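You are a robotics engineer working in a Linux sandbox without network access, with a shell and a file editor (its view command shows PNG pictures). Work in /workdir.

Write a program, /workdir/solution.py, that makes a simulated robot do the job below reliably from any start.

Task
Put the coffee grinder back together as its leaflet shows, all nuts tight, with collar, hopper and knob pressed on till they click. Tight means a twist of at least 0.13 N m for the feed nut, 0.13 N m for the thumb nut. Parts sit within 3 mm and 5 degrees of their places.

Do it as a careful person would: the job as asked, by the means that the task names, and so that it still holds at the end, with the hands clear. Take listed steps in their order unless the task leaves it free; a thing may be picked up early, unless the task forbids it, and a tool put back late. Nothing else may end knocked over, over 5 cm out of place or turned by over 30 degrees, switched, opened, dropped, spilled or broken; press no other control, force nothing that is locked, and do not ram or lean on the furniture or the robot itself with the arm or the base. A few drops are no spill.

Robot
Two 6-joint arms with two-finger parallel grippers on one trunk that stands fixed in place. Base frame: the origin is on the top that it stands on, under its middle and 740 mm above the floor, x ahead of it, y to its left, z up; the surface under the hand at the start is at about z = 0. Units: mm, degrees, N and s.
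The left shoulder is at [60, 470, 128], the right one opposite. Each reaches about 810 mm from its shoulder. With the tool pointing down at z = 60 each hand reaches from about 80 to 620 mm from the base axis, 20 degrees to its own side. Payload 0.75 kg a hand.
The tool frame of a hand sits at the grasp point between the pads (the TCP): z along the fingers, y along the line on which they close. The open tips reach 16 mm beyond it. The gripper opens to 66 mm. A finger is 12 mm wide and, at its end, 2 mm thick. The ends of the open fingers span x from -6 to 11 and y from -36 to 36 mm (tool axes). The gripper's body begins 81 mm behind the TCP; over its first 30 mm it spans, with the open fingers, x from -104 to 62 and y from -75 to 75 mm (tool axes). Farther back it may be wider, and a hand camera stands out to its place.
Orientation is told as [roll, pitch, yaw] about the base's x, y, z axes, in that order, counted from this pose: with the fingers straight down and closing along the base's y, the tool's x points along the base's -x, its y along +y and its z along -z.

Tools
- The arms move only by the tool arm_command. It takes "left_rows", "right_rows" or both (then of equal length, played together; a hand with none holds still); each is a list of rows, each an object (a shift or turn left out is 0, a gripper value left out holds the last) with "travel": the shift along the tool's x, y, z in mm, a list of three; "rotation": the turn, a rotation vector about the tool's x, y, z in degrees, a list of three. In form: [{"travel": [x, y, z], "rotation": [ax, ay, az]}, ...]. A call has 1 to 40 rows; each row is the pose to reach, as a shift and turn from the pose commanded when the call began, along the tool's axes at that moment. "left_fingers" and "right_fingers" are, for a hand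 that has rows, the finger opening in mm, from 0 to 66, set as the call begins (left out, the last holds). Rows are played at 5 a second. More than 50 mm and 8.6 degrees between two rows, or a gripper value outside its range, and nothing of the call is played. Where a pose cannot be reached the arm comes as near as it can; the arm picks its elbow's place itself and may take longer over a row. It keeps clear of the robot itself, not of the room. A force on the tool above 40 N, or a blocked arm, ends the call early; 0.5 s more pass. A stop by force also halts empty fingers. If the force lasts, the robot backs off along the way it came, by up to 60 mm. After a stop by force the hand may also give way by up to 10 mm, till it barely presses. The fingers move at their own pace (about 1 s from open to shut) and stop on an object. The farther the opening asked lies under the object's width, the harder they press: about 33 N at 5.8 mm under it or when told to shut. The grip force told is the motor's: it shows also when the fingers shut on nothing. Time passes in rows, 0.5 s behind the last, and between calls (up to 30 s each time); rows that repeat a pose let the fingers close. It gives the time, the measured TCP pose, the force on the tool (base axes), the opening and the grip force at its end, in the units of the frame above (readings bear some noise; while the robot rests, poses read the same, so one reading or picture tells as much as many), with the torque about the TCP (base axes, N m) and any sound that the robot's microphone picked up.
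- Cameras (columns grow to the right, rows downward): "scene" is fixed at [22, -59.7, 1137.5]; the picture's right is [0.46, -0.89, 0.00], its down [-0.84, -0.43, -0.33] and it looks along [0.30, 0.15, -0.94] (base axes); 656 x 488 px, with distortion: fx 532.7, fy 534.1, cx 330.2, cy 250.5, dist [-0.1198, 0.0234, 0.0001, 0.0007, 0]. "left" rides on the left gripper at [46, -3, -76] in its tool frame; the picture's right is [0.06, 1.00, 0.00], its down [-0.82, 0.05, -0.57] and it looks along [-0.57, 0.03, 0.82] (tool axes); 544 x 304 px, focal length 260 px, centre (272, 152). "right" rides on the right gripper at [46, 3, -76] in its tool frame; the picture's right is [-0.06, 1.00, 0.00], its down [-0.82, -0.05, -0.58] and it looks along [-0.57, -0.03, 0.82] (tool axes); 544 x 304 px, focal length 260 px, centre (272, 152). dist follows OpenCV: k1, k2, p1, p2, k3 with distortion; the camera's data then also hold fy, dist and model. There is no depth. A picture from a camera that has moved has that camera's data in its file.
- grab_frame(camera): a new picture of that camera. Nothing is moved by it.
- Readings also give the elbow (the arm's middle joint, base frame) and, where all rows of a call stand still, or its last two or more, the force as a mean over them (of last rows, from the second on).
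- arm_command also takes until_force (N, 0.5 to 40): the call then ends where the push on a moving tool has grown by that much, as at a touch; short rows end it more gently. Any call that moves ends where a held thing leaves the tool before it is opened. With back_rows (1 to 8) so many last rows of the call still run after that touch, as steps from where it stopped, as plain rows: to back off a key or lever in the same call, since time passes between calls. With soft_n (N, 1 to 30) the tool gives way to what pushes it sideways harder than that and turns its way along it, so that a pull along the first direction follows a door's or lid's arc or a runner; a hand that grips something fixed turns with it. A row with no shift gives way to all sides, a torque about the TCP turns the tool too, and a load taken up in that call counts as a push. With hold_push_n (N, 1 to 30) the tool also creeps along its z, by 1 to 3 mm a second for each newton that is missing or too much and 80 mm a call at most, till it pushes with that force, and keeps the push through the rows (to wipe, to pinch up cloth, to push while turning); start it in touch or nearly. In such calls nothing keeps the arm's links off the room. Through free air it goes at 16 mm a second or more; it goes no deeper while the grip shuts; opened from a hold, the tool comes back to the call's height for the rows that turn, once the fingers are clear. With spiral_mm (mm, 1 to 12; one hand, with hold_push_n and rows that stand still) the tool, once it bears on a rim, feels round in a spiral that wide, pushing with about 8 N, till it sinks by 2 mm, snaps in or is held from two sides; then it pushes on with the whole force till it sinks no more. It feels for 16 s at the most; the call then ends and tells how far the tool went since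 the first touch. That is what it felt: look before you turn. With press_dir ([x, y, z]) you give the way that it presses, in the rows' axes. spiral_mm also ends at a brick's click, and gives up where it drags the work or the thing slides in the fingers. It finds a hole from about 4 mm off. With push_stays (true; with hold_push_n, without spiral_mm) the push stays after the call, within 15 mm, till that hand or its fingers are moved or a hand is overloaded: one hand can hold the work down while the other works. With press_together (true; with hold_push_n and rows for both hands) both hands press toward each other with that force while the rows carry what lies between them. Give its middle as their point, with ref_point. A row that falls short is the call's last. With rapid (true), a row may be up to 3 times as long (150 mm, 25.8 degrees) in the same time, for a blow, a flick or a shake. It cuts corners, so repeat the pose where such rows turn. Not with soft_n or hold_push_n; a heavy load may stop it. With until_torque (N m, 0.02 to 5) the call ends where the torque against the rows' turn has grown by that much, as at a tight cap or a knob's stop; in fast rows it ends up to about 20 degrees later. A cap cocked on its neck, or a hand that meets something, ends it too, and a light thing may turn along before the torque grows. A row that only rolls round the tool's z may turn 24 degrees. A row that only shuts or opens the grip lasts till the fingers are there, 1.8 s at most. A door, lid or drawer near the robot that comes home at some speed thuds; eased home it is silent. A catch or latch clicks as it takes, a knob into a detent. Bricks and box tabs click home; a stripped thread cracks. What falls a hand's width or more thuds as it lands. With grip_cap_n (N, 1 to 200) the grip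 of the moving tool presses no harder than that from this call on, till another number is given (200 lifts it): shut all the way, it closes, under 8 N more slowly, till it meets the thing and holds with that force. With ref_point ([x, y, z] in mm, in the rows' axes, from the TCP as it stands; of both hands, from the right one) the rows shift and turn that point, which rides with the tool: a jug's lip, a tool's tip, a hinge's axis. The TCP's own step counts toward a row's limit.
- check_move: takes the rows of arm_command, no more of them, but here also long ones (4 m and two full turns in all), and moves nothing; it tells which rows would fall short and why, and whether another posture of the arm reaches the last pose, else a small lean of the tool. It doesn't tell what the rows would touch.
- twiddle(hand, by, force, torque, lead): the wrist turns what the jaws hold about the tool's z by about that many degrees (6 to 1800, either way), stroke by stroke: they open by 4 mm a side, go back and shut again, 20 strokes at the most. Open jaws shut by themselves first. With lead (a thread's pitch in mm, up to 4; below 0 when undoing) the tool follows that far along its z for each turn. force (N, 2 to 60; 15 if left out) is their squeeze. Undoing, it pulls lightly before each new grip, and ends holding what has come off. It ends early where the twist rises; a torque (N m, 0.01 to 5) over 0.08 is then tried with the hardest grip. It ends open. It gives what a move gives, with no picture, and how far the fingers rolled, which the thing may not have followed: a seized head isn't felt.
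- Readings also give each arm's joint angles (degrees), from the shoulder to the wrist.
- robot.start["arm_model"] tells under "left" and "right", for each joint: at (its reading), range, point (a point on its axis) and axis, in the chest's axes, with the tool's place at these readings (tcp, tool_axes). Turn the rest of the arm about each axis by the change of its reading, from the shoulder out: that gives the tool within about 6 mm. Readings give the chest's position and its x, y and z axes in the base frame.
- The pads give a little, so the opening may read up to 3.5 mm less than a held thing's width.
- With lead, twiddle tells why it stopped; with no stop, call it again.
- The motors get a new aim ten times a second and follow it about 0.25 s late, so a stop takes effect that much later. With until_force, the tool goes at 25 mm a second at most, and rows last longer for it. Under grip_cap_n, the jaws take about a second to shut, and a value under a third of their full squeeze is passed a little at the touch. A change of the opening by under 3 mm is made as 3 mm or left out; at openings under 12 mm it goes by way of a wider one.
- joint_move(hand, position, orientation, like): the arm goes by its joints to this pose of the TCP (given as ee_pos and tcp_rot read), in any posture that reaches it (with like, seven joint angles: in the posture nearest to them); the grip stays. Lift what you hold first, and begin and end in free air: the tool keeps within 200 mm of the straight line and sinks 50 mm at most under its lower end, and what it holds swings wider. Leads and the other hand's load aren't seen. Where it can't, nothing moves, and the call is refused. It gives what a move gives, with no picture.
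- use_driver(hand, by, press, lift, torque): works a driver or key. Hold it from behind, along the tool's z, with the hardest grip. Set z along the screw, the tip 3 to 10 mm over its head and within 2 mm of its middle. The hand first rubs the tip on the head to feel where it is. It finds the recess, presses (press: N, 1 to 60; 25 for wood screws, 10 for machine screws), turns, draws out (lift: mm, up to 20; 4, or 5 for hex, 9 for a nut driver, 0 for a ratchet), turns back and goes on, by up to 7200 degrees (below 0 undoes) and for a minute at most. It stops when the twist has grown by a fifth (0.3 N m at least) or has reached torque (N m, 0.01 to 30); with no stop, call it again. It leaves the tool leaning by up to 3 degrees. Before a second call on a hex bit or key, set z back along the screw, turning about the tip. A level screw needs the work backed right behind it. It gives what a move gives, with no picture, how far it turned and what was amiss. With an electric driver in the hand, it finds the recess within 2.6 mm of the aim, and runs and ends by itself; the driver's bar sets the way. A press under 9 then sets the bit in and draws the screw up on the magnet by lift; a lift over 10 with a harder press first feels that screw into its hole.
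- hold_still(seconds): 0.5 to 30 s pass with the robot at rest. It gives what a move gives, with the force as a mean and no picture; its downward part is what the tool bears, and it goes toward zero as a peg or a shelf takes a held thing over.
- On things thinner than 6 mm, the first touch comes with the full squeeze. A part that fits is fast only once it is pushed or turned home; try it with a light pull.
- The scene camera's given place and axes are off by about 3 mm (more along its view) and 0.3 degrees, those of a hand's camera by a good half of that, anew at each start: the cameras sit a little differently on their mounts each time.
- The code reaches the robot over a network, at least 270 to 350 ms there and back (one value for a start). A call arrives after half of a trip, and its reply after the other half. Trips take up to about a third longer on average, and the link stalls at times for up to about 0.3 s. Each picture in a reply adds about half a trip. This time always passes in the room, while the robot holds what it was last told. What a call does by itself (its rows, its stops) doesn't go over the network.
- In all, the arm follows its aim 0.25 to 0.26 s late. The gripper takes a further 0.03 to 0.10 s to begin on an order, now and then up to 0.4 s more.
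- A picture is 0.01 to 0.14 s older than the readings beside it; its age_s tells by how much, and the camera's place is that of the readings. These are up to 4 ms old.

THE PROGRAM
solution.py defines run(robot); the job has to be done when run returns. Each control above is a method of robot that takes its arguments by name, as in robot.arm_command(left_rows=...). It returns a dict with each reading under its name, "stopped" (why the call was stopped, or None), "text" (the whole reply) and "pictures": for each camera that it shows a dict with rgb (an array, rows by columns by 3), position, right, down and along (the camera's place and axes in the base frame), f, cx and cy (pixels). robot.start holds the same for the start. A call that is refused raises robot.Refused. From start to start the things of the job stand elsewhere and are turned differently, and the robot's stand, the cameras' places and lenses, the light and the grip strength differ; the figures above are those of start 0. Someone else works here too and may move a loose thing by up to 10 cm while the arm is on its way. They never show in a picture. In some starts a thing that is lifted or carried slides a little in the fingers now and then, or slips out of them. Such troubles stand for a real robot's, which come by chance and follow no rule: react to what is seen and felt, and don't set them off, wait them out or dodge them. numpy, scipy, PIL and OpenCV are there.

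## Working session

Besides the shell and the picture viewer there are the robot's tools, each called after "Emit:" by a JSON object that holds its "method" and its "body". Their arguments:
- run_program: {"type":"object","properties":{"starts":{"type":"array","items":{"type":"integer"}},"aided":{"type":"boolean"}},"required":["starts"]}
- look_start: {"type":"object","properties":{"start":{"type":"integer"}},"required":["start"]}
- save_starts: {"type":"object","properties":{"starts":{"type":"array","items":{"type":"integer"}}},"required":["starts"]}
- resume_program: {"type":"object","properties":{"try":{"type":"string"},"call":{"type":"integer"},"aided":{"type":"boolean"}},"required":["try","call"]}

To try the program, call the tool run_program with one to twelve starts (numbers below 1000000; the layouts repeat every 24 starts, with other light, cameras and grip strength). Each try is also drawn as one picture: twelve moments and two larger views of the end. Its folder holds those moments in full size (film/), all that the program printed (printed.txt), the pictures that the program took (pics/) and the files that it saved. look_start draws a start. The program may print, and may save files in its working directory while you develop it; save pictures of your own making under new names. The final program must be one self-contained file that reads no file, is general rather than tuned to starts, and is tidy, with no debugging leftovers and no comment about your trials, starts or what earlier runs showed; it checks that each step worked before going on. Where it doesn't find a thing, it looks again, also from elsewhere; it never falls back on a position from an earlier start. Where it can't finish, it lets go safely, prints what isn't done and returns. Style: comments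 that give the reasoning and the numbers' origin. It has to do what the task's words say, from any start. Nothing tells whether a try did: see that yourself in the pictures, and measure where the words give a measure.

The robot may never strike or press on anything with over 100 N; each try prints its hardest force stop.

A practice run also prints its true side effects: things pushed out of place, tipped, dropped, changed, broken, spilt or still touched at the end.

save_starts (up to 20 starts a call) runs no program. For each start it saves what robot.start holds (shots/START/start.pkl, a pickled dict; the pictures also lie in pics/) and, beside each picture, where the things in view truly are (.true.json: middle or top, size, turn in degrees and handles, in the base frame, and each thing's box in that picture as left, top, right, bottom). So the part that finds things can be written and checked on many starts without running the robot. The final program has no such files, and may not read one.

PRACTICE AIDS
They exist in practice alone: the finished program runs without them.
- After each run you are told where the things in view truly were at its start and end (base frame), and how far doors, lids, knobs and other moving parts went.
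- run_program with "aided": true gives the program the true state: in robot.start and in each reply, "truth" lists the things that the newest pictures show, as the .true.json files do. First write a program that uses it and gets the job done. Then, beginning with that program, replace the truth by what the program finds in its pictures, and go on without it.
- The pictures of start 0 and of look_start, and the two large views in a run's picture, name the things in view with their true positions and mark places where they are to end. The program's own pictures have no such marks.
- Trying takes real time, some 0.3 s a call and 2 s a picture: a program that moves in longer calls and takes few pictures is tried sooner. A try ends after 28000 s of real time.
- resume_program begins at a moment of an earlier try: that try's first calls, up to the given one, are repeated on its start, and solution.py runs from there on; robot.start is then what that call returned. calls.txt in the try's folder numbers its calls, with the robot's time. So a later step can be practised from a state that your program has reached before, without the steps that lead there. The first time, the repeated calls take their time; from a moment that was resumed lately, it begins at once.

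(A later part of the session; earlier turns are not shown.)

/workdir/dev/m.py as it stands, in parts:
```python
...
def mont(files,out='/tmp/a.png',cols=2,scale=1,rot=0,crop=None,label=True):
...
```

View /tmp/a.png

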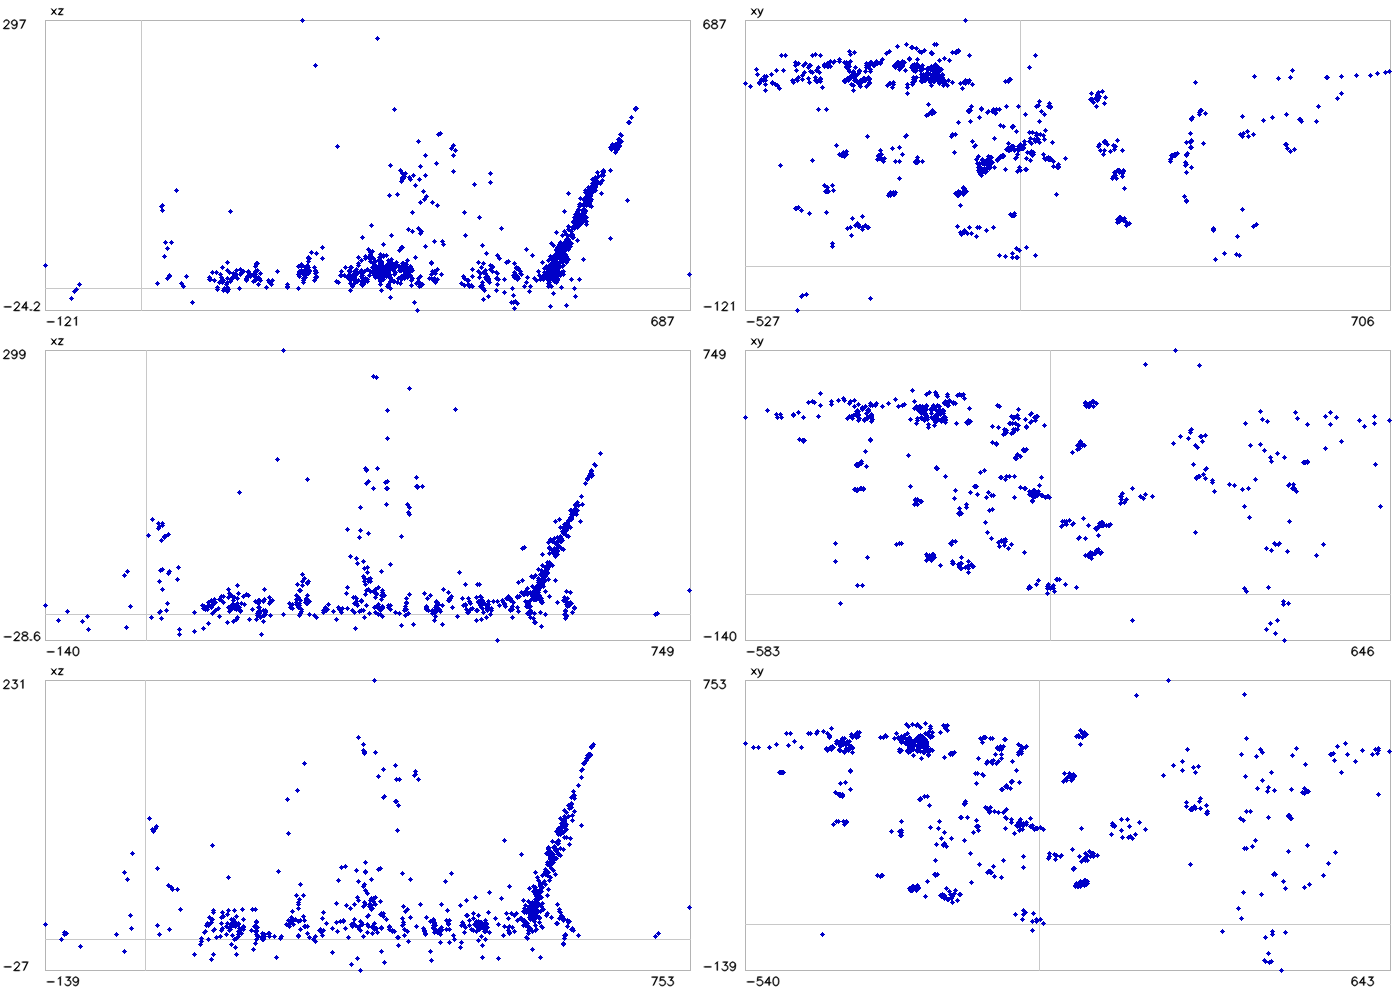

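```bash
cd /workdir; ls; ls dev src runs; cat src/a_head.py
```

```text
dev
lst.py
mont.py
pics
runs
shots
solution.py
src
start0
dev:
__pycache__
calib.py
ex.py
finger.py
fit1.py
fit2.py
fit3.py
fit4.py
fit5.py
geo.py
kin.py
m.py
plot.py
t_cal.py

runs:
002_start1
003_start0
004_start0
005_start0
005_start24
005_start48
006_start3
007_start3
008_start1
009_start3
010_start4
010_start5
011_start5

src:
a_head.py
b_camera.py
"""Put the coffee grinder back together, step by step as its leaflet shows.

Units are mm, degrees and newtons; joint angles alone are in radians. A pose is
a 4 x 4 matrix in the base frame.
"""
import itertools

import cv2
import numpy as np
from scipy.optimize import least_squares
from scipy.spatial.transform import Rotation


class Failed(Exception):
    """A step can't be done; the text says why."""


# ------------------------------------------------------------------ geometry

UP = np.array([0.0, 0.0, 1.0])
TOOL_DOWN = np.diag([-1.0, 1.0, -1.0])  # the tool's axes at roll = pitch = yaw = 0


def unit(v):
    return v / (np.linalg.norm(v, axis=-1, keepdims=True) + 1e-12)


def rot_y(a):
    c, s = np.cos(a), np.sin(a)
    return np.array([[c, 0, s], [0, 1, 0], [-s, 0, c]])


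def rot_z(a):
    c, s = np.cos(a), np.sin(a)
    return np.array([[c, -s, 0], [s, c, 0], [0, 0, 1]])


def turn(vector):
    """The rotation matrix of a rotation vector in degrees."""
    return cv2.Rodrigues(np.radians(np.asarray(vector, float)))[0]


def turn_of(R):
    """The rotation vector of a matrix, in degrees."""
    return Rotation.from_matrix(R).as_rotvec(degrees=True)


def pose(p=(0, 0, 0), R=np.eye(3)):
    T = np.eye(4)
    T[:3, :3], T[:3, 3] = R, p
    return T


def upright(x, y, z=0.0, yaw=0.0):
    return pose((x, y, z), rot_z(np.radians(yaw)))


def inv(T):
    return pose(-T[:3, :3].T @ T[:3, 3], T[:3, :3].T)


def apply(T, points):
    return np.asarray(points, float) @ T[:3, :3].T + T[:3, 3]


def shifted(T, by):
    return pose(T[:3, 3] + by, T[:3, :3])


def heading(v):
    return np.degrees(np.arctan2(v[1], v[0]))


def level(angle):
    """The level unit vector with that heading."""
    return np.array([np.cos(np.radians(angle)), np.sin(np.radians(angle)), 0.0])


def wrap(angle, period=360.0):
    return (angle + period / 2) % period - period / 2


def angle_between(a, b):
    return np.degrees(np.arccos(np.clip(unit(a) @ unit(b), -1, 1)))


def tool_axes(yaw, lean=0.0):
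    """Fingers down, closing level; lean > 0 swings the tips ahead, toward the yaw, and
    the camera, which rides behind them, down."""
    return rot_z(np.radians(yaw)) @ rot_y(np.radians(-lean)) @ TOOL_DOWN


# ---------------------------------------------------------------- kinematics
# Link lengths are those of robot.start["arm_model"] with all joints turned to zero.

SHOULDER = {"left": np.array([60.0, 470.0, 128.0]), "right": np.array([60.0, -470.0, 128.0])}
UPPER_ARM = np.array([59.55, 0.0, 300.0])
FOREARM = 300.0
HAND = 199.7  # wrist to TCP


def joints_of(side, angles):
    """Six angles from the seven told: the third is a dummy, and the left arm is mirrored."""
    q = np.radians(np.array(angles, float)[[0, 1, 3, 4, 5, 6]])
    if side == "left":
        q[[0, 3, 5]] *= -1
    return q


def links(side, q):
    """Elbow, wrist, tool pose and the six joint axes."""
    R1 = rot_z(q[0])
    R2 = R1 @ rot_y(q[1])
    R3 = R2 @ rot_y(q[2])
    R4 = R3 @ rot_z(q[3])
    R6 = R4 @ rot_y(q[4]) @ rot_z(q[5])
    elbow = SHOULDER[side] + R2 @ UPPER_ARM
    wrist = elbow + FOREARM * R3[:, 2]
    axes = np.array([UP, R1[:, 1], R1[:, 1], R3[:, 2], R4[:, 1], R6[:, 2]])
    return elbow, wrist, pose(wrist + HAND * R6[:, 2], R6), axes


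def forward(side, q):
    return links(side, q)[2]


def jacobian(side, q, point):
    """Shift (mm) of a point that rides with the tool, and turn (degrees), per joint."""
    elbow, wrist, _, axes = links(side, q)
    pivots = np.array([SHOULDER[side], SHOULDER[side], elbow, wrist, wrist, wrist])
    return np.vstack([np.cross(axes, point - pivots).T, np.degrees(axes.T)])


def inverse(side, T):
    """The joint angles with the elbow up and the wrist bent down, or None out of reach."""
    w = T[:3, 3] - HAND * T[:3, 2] - SHOULDER[side]
    upper, kink = np.linalg.norm(UPPER_ARM), np.arctan2(UPPER_ARM[0], UPPER_ARM[2])
    c = (w @ w - upper ** 2 - FOREARM ** 2) / (2 * upper * FOREARM)
    if abs(c) > 1:
        return None
    bend = np.arccos(c)
    waist = np.arctan2(w[1], w[0])
    shoulder = (np.arctan2(np.hypot(w[0], w[1]), w[2]) - kink
                - np.arctan2(FOREARM * np.sin(bend), upper + FOREARM * c))
    M = (rot_z(waist) @ rot_y(shoulder + bend + kink)).T @ T[:3, :3]
    return np.array([waist, shoulder, bend + kink, np.arctan2(M[1, 2], M[0, 2]),
                     np.arccos(np.clip(M[2, 2], -1, 1)), np.arctan2(M[2, 1], -M[2, 0])])
```

```bash
cd /workdir; cat src/b_camera.py; cat dev/t_cal.py; cat dev/ex.py; cat dev/m.py; cat dev/plot.py
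```

```text
# ------------------------------------------------------------------- cameras

# The corners of one finger in the tool frame, y counted from its pad, triangulated from
# hand pictures at several openings: the tip's two corners, points farther back on the
# two long edges, and the bulge on the camera's side.
TIP_NEAR, TIP_FAR = np.array([8.75, 0.07, 17.1]), np.array([-1.35, -0.13, 16.0])
BACK_NEAR, BACK_FAR = np.array([15.1, 18.5, -18.9]), np.array([-23.6, 6.1, -43.9])
FINGER_HULLS = (
    np.array([TIP_NEAR, TIP_FAR, BACK_FAR, (24, 18, -41), (26, 6, -46), (-26, 20, -46)]),
    np.array([(24, 18, -41), (27.4, 24, -46), (26.4, 6, -46), (30, 23, -57), (28, 6, -60),
              (20, 26, -69), (20, 6, -69), BACK_FAR]))


def finger_points(points, width, side):
    """Points of one finger (side is -1 or 1) in the tool frame at an opening."""
    return (points + [0, width / 2, 0]) * [1, side, 1]


class View:
    """A hand camera's picture. Its poses follow the arm's calibration as that improves."""

    def __init__(self, arm, picture):
        self.arm = arm
        self.rgb = np.asarray(picture["rgb"])
        self.f = picture["f"]
        # Array indices count pixel middles, the told centre counts pixel corners.
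        self.centre = np.array([picture["cx"], picture["cy"]]) - 0.5
        self.read = camera_pose(picture) @ inv(arm.told_mount)
        self.q, self.width = arm.q.copy(), arm.width
        self.update()

    def update(self):
        self.tool = self.arm.true_pose(self.read, self.q)
        self.camera = self.tool @ self.arm.mount
        self.eye = self.camera[:3, 3]
        self.free = self.finger_mask()

    def project(self, points, camera=None):
        """Pixels and depths of points."""
        camera = self.camera if camera is None else camera
        c = (points - camera[:3, 3]) @ camera[:3, :3]
        return c[..., :2] / np.maximum(c[..., 2:], 1.0) * self.f + self.centre, c[..., 2]

    def rays(self, pixels):
        """Directions in the camera's own axes."""
        n = (np.asarray(pixels, float) - self.centre) / self.f
        return unit(np.concatenate([n, np.ones_like(n[..., :1])], -1))

    def finger_mask(self):
        """1 where no finger is in the way, with 3 px to spare."""
        mask = np.ones(self.rgb.shape[:2], np.uint8)
        for side, hull in itertools.product((-1, 1), FINGER_HULLS):
            uv, _ = self.project(finger_points(hull, self.width, side), self.arm.mount)
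            cv2.fillConvexPoly(mask, cv2.convexHull(np.round(uv).astype(np.int32)), 0)
        return cv2.erode(mask, np.ones((7, 7), np.uint8))

    def sees(self, uv, border=2):
        """Which pixels lie in the picture and clear of the fingers."""
        rows, cols = self.free.shape
        u, v = np.round(np.clip(uv, -1, cols)).astype(int).T
        inside = (u >= border) & (u < cols - border) & (v >= border) & (v < rows - border)
        return inside & (self.free[np.clip(v, 0, rows - 1), np.clip(u, 0, cols - 1)] > 0)


def camera_pose(picture):
    u, _, vt = np.linalg.svd(np.array([picture[k] for k in ("right", "down", "along")], float).T)
    return pose(picture["position"], u @ vt)


def sample(image, uv):
    """Bilinear values at an array of pixels (rows of points)."""
    uv = np.asarray(uv, np.float32)
    return cv2.remap(image, uv[..., 0], uv[..., 1], cv2.INTER_LINEAR,
                     borderMode=cv2.BORDER_REPLICATE)


# --------------------------------------------------------------- calibration
# The fingertips truly lie up to 6 degrees from where they are read. That error is a
# steady offset of each joint, so it is found once, from what the pictures share.


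def seat_camera(arm, views):
    """Find where the camera sits on its gripper from the fingers' outline.

    The fingers are alike in every picture and the background is not, so the mean
    picture shows their edges alone.
    """
    grey = cv2.GaussianBlur(np.mean([v.rgb.mean(2) for v in views], 0).astype(np.float32),
                            (0, 0), 0.7)
    view = views[0]
    edges = ((TIP_NEAR, BACK_NEAR, np.linspace(0.08, 0.8, 14)),
             (TIP_NEAR, TIP_FAR, np.linspace(0.2, 0.8, 5)),
             (TIP_FAR, BACK_FAR, np.linspace(0.05, 0.85, 16)))
    points = np.vstack([finger_points(a + np.outer(t, b - a), view.width, side)
                        for side in (-1, 1) for a, b, t in edges])
    along = np.vstack([np.tile((b - a) * [1, side, 1], (len(t), 1))
                       for side in (-1, 1) for a, b, t in edges])

    def pixels(shift, nudge=0.0):
        return view.project(points + nudge * along, shifted(arm.told_mount, shift))[0]

    shift = np.zeros(3)
    for reach in (20, 10, 5, 3):
        uv = pixels(shift)
        normal = unit((pixels(shift, 0.01) - uv)[:, ::-1] * [-1, 1])
        steps = np.arange(-reach, reach + 0.01, 0.25)
        slope = np.abs(np.gradient(sample(grey, uv[:, None] + normal[:, None] * steps[:, None]),
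                                   axis=1))
        found = uv + normal * steps[slope.argmax(1), None]
        shift = least_squares(lambda s: ((pixels(s) - found) * normal).sum(1), shift,
                              loss="cauchy", f_scale=reach / 8).x
    arm.mount = shifted(arm.told_mount, shift)


def matched_rays(views):
    """For features found in two pictures: the pictures' numbers and the two rays."""
    sift = cv2.SIFT_create(500, contrastThreshold=0.015)
    found = []
    for view in views:
        keys, codes = sift.detectAndCompute(cv2.cvtColor(view.rgb, cv2.COLOR_RGB2GRAY),
                                            cv2.erode(view.free, np.ones((9, 9), np.uint8)))
        if len(keys) < 2:
            found.append(None)
            continue
        # SIFT's doubled picture puts its points a quarter pixel too far.
        found.append((view.rays(np.array([k.pt for k in keys]) - 0.25), unit(np.sqrt(codes))))
    first, second, rays_a, rays_b = [], [], [], []
    for i, j in itertools.combinations([k for k, f in enumerate(found) if f], 2):
        gap = np.sqrt(np.maximum(2 - 2 * found[i][1] @ found[j][1].T, 0))
        best, two = gap.argmin(1), np.partition(gap, 1, axis=1)
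        # Lowe's ratio test, both ways; 40 a pair keep the busy leaflets from ruling.
        good = np.flatnonzero((two[:, 0] < 0.8 * two[:, 1])
                              & (gap.argmin(0)[best] == np.arange(len(best))))
        good = good[np.argsort(two[good, 0] / two[good, 1])[:40]]
        first += [i] * len(good)
        second += [j] * len(good)
        rays_a += list(found[i][0][good])
        rays_b += list(found[j][0][best[good]])
    return np.array(first), np.array(second), np.array(rays_a), np.array(rays_b)


def calibrate(arms, views):
    """Set the joint offsets so that the rays of matched features meet.

    Returns the points where they meet.
    """
    first, second, rays_a, rays_b = matched_rays(views)
    seats = [arm.mount.copy() for arm in arms]
    # Per arm: six offsets (degrees), the camera's shift from where the fingers put it
    # (mm) and its turn (degrees), each with the spread that is to be expected.
    spread = np.tile([1.0] * 3 + [3.0] * 3 + [0.4] * 3 + [0.2] * 3, len(arms))

    def meet(x):
        for arm, seat, p in zip(arms, seats, x.reshape(len(arms), -1)):
            arm.offset = np.radians(p[:6])
            arm.mount = pose(seat[:3, 3] + p[6:9], turn(p[9:]) @ seat[:3, :3])
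        cameras = np.array([v.arm.true_pose(v.read, v.q) @ v.arm.mount for v in views])
        a = np.einsum("nij,nj->ni", cameras[first, :3, :3], rays_a)
        b = np.einsum("nij,nj->ni", cameras[second, :3, :3], rays_b)
        baseline = cameras[second, :3, 3] - cameras[first, :3, 3]
        # Each ray's angle to the plane through the baseline and the other ray, in pixels.
        across_a, across_b = np.cross(baseline, a), np.cross(baseline, b)
        miss = (across_a * b).sum(1) / np.sqrt((across_a ** 2 + across_b ** 2).sum(1) + 1)
        normal = np.cross(a, b)
        depth = (across_b * normal).sum(1) / ((normal ** 2).sum(1) + 1e-9)
        return miss * views[0].f, cameras[first, :3, 3] + a * depth[:, None], depth

    x = np.zeros(len(spread))
    # The tolerance narrows from what 6 degrees make to the features' own scatter.
    for tolerance in (20, 12, 8, 5, 3, 2, 1.4, 1, 0.7, 0.5, 0.5, 0.5):
        miss, points, depth = meet(x)
        weight = (depth > 60) * (points[:, 2] > -30 - 5 * tolerance) / (
            1 + (miss / tolerance) ** 2) ** 2 / tolerance ** 2
        J = np.array([(meet(x + 1e-3 * e)[0] - miss) / 1e-3 for e in np.eye(len(x))]).T
        x -= np.linalg.solve(J.T @ (J * weight[:, None]) + np.diag(spread ** -2),
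                             J.T @ (weight * miss) + x / spread ** 2)
    miss, points, depth = meet(x)
    for view in views:
        view.update()
    good = (np.abs(miss) < 1) & (depth > 60)
    return points[good], x, np.median(np.abs(miss[np.abs(miss) < 3])), len(miss)

import sys,pickle,time;sys.path.insert(0,'/workdir/dev')
exec(open('/workdir/src/a_head.py').read()+open('/workdir/src/b_camera.py').read())
np.set_printoptions(precision=2,suppress=True,linewidth=200)
def read_pose(r,h): return pose(r[h+'_ee_pos'],Rotation.from_euler('xyz',r[h+'_tcp_rot'],degrees=True).as_matrix()@TOOL_DOWN)
class FA:
    def __init__(s,h,st):
        s.side=h;s.offset=np.zeros(6);s.told_mount=inv(read_pose(st,h))@camera_pose(st['pictures'][h]);s.mount=s.told_mount.copy()
    def true_pose(s,T,q): return forward(s.side,q+s.offset)@inv(forward(s.side,q))@T
def load(run,start):
    st=pickle.load(open(f'/workdir/shots/{start}/start.pkl','rb'));L=pickle.load(open(run+'/log.pkl','rb'))
    arms={h:FA(h,st) for h in('left','right')};V=[]
    for l in L:
        h=l['h'];a=arms[h]
        if l['kind']!='pic': a.q=joints_of(h,l['r'][h+'_joint angles']);a.width=l['r'][h+'_gripper_width']
        else: v=View(a,l['r']['pictures'][h]);v.tag=l.get('tag','survey');V.append(v)
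    S=[v for v in V if v.tag=='survey']
    for h,a in arms.items(): seat_camera(a,[v for v in S if v.arm is a]);print(h,'seat',a.mount[:3,3]-a.told_mount[:3,3])
    for v in V: v.update()
    t=time.time();P,x,med,n=calibrate(list(arms.values()),S);print(x.reshape(2,-1),len(P),n,med,time.time()-t)
    for v in V: v.update()
    return arms,V,P
if __name__=='__main__':
    from plot import plots
    it=[]
    for run,s in(('runs/010_start4',4),('runs/010_start5',5),('runs/011_start5',5)):
        arms,V,P=load(run,s);P=P[(np.abs(P[:,0]-300)<600)&(np.abs(P[:,1])<900)&(P[:,2]>-30)&(P[:,2]<300)]
        it+=[('xz',[(P[:,0],P[:,2])]),('xy',[(-P[:,1],P[:,0])])]
    plots(it,cols=2,w=700,h=330)
import numpy as np, os, sys, pickle, time
from scipy.spatial.transform import Rotation as Ro
R0=np.diag([-1.,1,-1])
def rot(rpy): return Ro.from_euler('xyz',rpy,degrees=True).as_matrix()@R0
def rpy(R): return Ro.from_matrix(R@R0).as_euler('xyz',degrees=True)
CAM={'left':np.array([46,-3,-76.]),'right':np.array([46,3,-76.])}
LOG=[]
def save():
    pickle.dump(LOG,open('log.pkl','wb'))
class A:
    def __init__(s,robot,h):
        s.robot=robot;s.h=h;s.r=robot.start
        s.p=np.array(s.r[h+'_ee_pos']);s.R=rot(s.r[h+'_tcp_rot'])
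    def log(s,kind,r):
        LOG.append(dict(kind=kind,h=s.h,p=s.p.copy(),R=s.R.copy(),r=r))
    def jm(s,p,R,**k):
        s.r=s.robot.joint_move(hand=s.h,position=[float(x) for x in p],orientation=[float(x) for x in rpy(R)],**k)
        s.p=np.array(p,float);s.R=R;s.log('jm',s.r);return s.r
    def go(s,p1,R1=None,step=35,hold=0,fingers=None,**k):
        p1=np.array(p1,float);R1=s.R if R1 is None else R1
        d=s.R.T@(p1-s.p); w=Ro.from_matrix(s.R.T@R1).as_rotvec(degrees=True)
        n=int(min(40-hold,max(1,np.ceil(np.linalg.norm(d)/step),np.ceil(np.linalg.norm(w)/8))))
        rows=[dict(travel=list(d*(i+1)/n),rotation=list(w*(i+1)/n)) for i in range(n)]
        rows+=rows[-1:]*hold
        k[s.h+'_rows']=rows
        if fingers is not None: k[s.h+'_fingers']=fingers
        s.r=s.robot.arm_command(**k)
        s.p,s.R=p1,R1;s.log('go',s.r)
        if s.r['stopped']: print('STOP',s.r['stopped'])
        return s.r
    @property
    def mp(s): return np.array(s.r[s.h+'_ee_pos'])
    @property
    def mR(s): return rot(s.r[s.h+'_tcp_rot'])
    def to(s,p,R,**k):
        s.go(p,R,**k)
        s.go(s.p+(np.array(p)-s.mp)*0.8,R)
    def pic(s,cam=None):
        r=s.robot.grab_frame(camera=cam or s.h);s.log('pic',r);return r['pictures'][cam or s.h]
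    def look(s,tgt,dist,R,off=0):
        # target appears 'off' degrees from the tool's z as seen from the camera
        d=R@np.array([-np.sin(np.radians(off)),0,np.cos(np.radians(off))])
        s.to(np.array(tgt)-d*dist-R@CAM[s.h],R)
        return s.pic()
import sys
from PIL import Image, ImageDraw
def mont(files,out='/tmp/a.png',cols=2,scale=1,rot=0,crop=None,label=True):
    ims=[]
    for f in files:
        i=Image.open(f).convert('RGB') if isinstance(f,str) else Image.fromarray(f)
        if rot: i=i.rotate(rot)
        if crop: i=i.crop(crop)
        i=i.resize((int(i.width*scale),int(i.height*scale)),Image.BICUBIC)
        if label and isinstance(f,str): ImageDraw.Draw(i).text((2,2),f.split('/')[-1],fill=(255,255,0))
        ims.append(i)
    w=max(i.width for i in ims);h=max(i.height for i in ims)
    rows=(len(ims)+cols-1)//cols
    M=Image.new('RGB',(w*cols,h*rows))
    for k,i in enumerate(ims): M.paste(i,((k%cols)*w,(k//cols)*h))
    M.save(out)
import numpy as np,cv2
def plots(items,out='/tmp/a.png',cols=3,w=420,h=260):
    rows=(len(items)+cols-1)//cols;M=np.full((rows*h,cols*w,3),255,np.uint8)
    C=[(200,0,0),(0,140,0),(0,0,220),(180,0,180),(0,160,160),(0,0,0)]
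    for k,(title,series) in enumerate(items):
        im=M[(k//cols)*h:(k//cols+1)*h,(k%cols)*w:(k%cols+1)*w]
        X=np.concatenate([s[0] for s in series]);Y=np.concatenate([s[1] for s in series])
        x0,x1,y0,y1=X.min(),X.max()+1e-9,Y.min(),Y.max()+1e-9
        fx=lambda x:int(45+(x-x0)/(x1-x0)*(w-55));fy=lambda y:int(h-20-(y-y0)/(y1-y0)*(h-40))
        cv2.rectangle(im,(45,20),(w-10,h-20),(180,180,180))
        if x0<0<x1: cv2.line(im,(fx(0),20),(fx(0),h-20),(200,200,200))
        if y0<0<y1: cv2.line(im,(45,fy(0)),(w-10,fy(0)),(200,200,200))
        for t,p in ((title,(50,14)),('%.3g'%x0,(45,h-5)),('%.3g'%x1,(w-50,h-5)),('%.3g'%y0,(2,h-20)),('%.3g'%y1,(2,28))): cv2.putText(im,t,p,0,.4,(0,0,0),1,cv2.LINE_AA)
        for s,c in zip(series,C):
            pts=[(fx(x),fy(y)) for x,y in zip(s[0],s[1])]
            for p in pts: cv2.circle(im,p,2,c,-1)
            if len(s)>2: cv2.polylines(im,[np.array(pts)],False,c)
    cv2.imwrite(out,M)
```

View /workdir/start0/pics/000_scene.png

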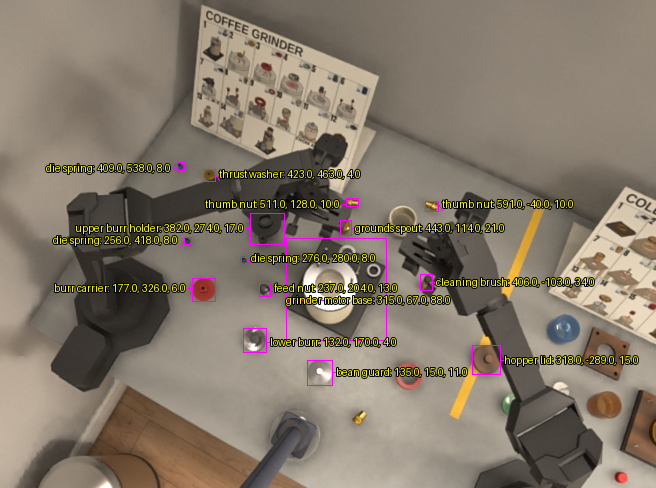

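```bash
cd /workdir; ls runs/004_start0/pics | head -50; ls runs/011_start5 runs/011_start5/pics | head -30; cat shots/0/pics/*scene*.true.json | head -c 3000; cat solution.py
```

```text
000_left.json
000_left.png
000_right.json
000_right.png
000_scene.json
000_scene.png
006_left.json
006_left.png
009_left.json
009_left.png
013_left.json
013_left.png
016_left.json
016_left.png
023_left.json
023_left.png
027_left.json
027_left.png
032_left.json
032_left.png
038_left.json
038_left.png
042_left.json
042_left.png
046_left.json
046_left.png
049_left.json
049_left.png
050_scene.json
050_scene.png
runs/011_start5:
calls.txt
film
film.png
log.pkl
pics
printed.txt
solution.py

runs/011_start5/pics:
000_left.json
000_left.png
000_right.json
000_right.png
000_scene.json
000_scene.png
005_left.json
005_left.png
007_left.json
007_left.png
010_left.json
010_left.png
012_left.json
012_left.png
015_left.json
015_left.png
018_left.json
018_left.png
020_left.json
020_left.png
{"time_s": 0.0, "things": [{"name": "grinder motor base", "centre": [315.0, 67.0, 88.0], "size": [156.0, 184.0, 175.0], "yaw": 91.0, "tilt": 0, "foot_top_z": [0.0, 175.0], "box": [286, 238, 386, 340]}, {"name": "thrust washer", "centre": [423.0, 463.0, 4.0], "size": [26.0, 25.0, 8.0], "yaw": 69.0, "tilt": 0, "foot_top_z": [0.0, 8.0], "box": [203, 169, 215, 181]}, {"name": "burr carrier", "centre": [177.0, 326.0, 6.0], "size": [52.0, 52.0, 12.0], "yaw": 45.0, "tilt": 0, "foot_top_z": [0.0, 13.0], "box": [192, 278, 215, 301]}, {"name": "lower burr", "centre": [132.0, 170.0, 4.0], "size": [48.0, 48.0, 8.0], "yaw": 175.0, "tilt": 0, "foot_top_z": [0.0, 8.0], "box": [243, 328, 266, 352]}, {"name": "die spring", "centre": [276.0, 280.0, 8.0], "size": [12.0, 12.0, 15.0], "yaw": 89.0, "tilt": 0, "foot_top_z": [0.0, 15.0],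 "box": [241, 257, 247, 263]}, {"name": "die spring", "centre": [409.0, 538.0, 8.0], "size": [12.0, 12.0, 15.0], "yaw": -146.0, "tilt": 0, "foot_top_z": [0.0, 15.0], "box": [177, 162, 184, 170]}, {"name": "die spring", "centre": [256.0, 418.0, 8.0], "size": [12.0, 12.0, 15.0], "yaw": -59.0, "tilt": 0, "foot_top_z": [0.0, 15.0], "box": [184, 237, 191, 244]}, {"name": "upper burr holder", "centre": [382.0, 274.0, 17.0], "size": [94.0, 88.0, 34.0], "yaw": -129.0, "tilt": 0, "foot_top_z": [0.0, 35.0], "box": [250, 213, 284, 244]}, {"name": "bean guard", "centre": [135.0, 15.0, 11.0], "size": [51.0, 51.0, 22.0], "yaw": 105.0, "tilt": 0, "foot_top_z": [0.0, 22.0], "box": [307, 360, 332, 385]}, {"name": "hopper lid", "centre": [318.0, -289.0, 15.0], "size": [61.0, 61.0, 29.0], "yaw": -136.0, "tilt": 0, "foot_top_z": [0.0, 29.0], "box": [472, 345, 500, 374]}, {"name": "grounds spout", "centre": [443.0, 114.0, 21.0], "size": [28.0, 28.0, 42.0], "yaw": -70.0, "tilt": 0, "foot_top_z": [0.0, 42.0], "box": [340, 220, 351, 235]}, {"name": "cleaning brush", "centre": [406.0, -103.0, 34.0], "size": [18.0, 18.0, 67.0], "yaw": -165.0, "tilt": 0, "foot_top_z": [0.0, 67.0], "box": [420, 274, 432, 290]}, {"name": "dosing cup", "centre": [465.0, -178.0, 28.0], "size": [54.0, 54.0, 55.0], "yaw": 102.0, "tilt": 0, "foot_top_z": [0.0, 55.0]}, {"name": "feed nut", "centre": [237.0, 204.0, 13.0], "size": [22.0, 22.0, 25.0], "yaw": -142.0, "tilt": 0, "foot_top_z": [0.0, 25.0], "box": [259, 283, 270, 296]}, {"name": "thumb nut", "centre": [591.0, -40.0, 10.0], "size": [20.0, 20.0, 27.0], "yaw": 97.0, "tilt": 90, "foot_top_z": [0.0, 20.0], "box": [425, 201, 438, 211]}, {"name": "thumb nut", "centre": [511.0, 128.0, 10.0], "size": [20.0, 20.0, 27.0], "yaw": -69.0, "tilt": 90, "foot_top_z": [0.0, 20.0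], "box": [346, 198, 358, 206]}]}import sys; sys.path.insert(0,'/workdir/dev')
from ex import *
from kin import *
SURVEY={'left':[(250,430,-10,0),(250,430,-60,5),(330,330,0,-10),(330,330,-70,0),(330,330,-140,10),(330,150,-10,0),(330,150,-60,-15),(330,150,-110,0),(330,150,-180,5),(200,130,-100,0),(200,130,-30,10),(200,130,30,0),(200,130,80,0),(170,280,-90,15),(170,280,-10,15)],
 'right':[(330,-250,10,0),(330,-250,70,5),(330,-250,130,0),(330,-100,0,-10),(330,-100,60,0),(330,-100,130,0),(330,-100,190,5),(190,-100,100,0),(190,-100,30,10),(190,-100,-30,0),(190,-100,-80,0),(170,-250,90,15),(170,-250,0,15)]}
P={'left':[('washer',314,375,4),('carrier',395,370,6),('spring',463,476,8),('brush',472,348,40),('knob',291,252,10),('feed',111,232,13),('burr',89,171,4),('collar',160,91,7),('holder',543,83,17)],
 'right':[('lid',502,-264,15),('cup',381,-291,28),('hopper',327,-177,25),('nut',451,-47,10),('guard',582,-66,11),('nut',208,-92,10),('spout',211,-29,21)]}
def run(robot):
    arms={h:A(robot,h) for h in SURVEY}
    def tag(t): LOG[-1]['tag']=t
    for h,a in arms.items(): a.jm([230,-SG[h]*430,300],rot([0,0,0]))
    for h,a in arms.items():
        for x,y,yaw,pitch in SURVEY[h]:
            a.go([x,y,280],rot([0,pitch,yaw]),hold=2,step=25);a.pic();tag('survey')
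        a.go([230,-SG[h]*430,300],rot([0,0,0]),step=25)
    for h,a in arms.items():
        a.go([420,-SG[h]*330,420],rot([0,-50,0]))
        for w in (56,46,36,26,16,8,0,66):
            r=a.go(a.p,fingers=w,hold=8);a.pic();tag(('finger',r[h+'_gripper_width']))
        for name,x,y,z in P[h]:
            nat=np.degrees(np.arctan2(y-SH[h][1],x-60));far=np.hypot(y-SH[h][1],x-60)>540
            if name=='holder': nat=-25
            for dy,pitch,d in ((0,-10,150),(0,-35,140),(25,-30,140)) if far else ((0,10,135),(0,-35,140),(-40,-10,125)):
                R=rot([0,pitch,nat+dy]);dd=R@np.array([-np.sin(np.radians(26)),0,np.cos(np.radians(26))]);p=np.array([x,y,z])-dd*(d+z)-R@CAM[h]
                a.go([a.p[0],a.p[1],max(a.p[2],280 if np.linalg.norm(a.p-p)>130 else 90)],step=25)
                a.go([p[0],p[1],a.p[2]],R,step=25);a.to(p,R,step=25);a.pic();tag(name)
        a.go([a.p[0],a.p[1],280],step=25)
        a.go([230,-SG[h]*430,300],rot([0,0,0]),step=25)
    L,Rr=arms['left'],arms['right']
    Rr.go([300,-40,400],rot([0,-65,90]),step=25)
    for yaw in (0,-45,-90,-135,-180):
        L.to([300,170,290],rot([0,0,yaw]),step=25);Rr.pic();tag(('gripper',L.r['left_ee_pos'],L.r['left_tcp_rot'],L.r['left_joint angles']))
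    L.go([230,430,300],rot([0,0,0]),step=25)
    for yaw,pitch,d,z in ((90,-15,230,100),(100,-40,200,130),(60,-20,230,30),(120,-30,250,60),(90,0,160,150),(140,0,160,150),(40,0,160,150)):
        Rr.go([Rr.p[0],Rr.p[1],300],step=25) if z==150 else None
        Rr.look([345,85,z] if z<150 else [330,135,z],d,rot([0,pitch,yaw]) if z<150 else rot([0,-28,yaw]),24);tag('base')
    save()
```

```bash
cd /workdir; python -c "
import sys;sys.path.insert(0,'dev')
from m import mont
import glob
f=sorted(glob.glob('runs/004_start0/pics/*_left.png'))[1:]
mont(f,'/tmp/a.png',cols=3,rot=180)
"; ls pics
```

```text
(no output)
```

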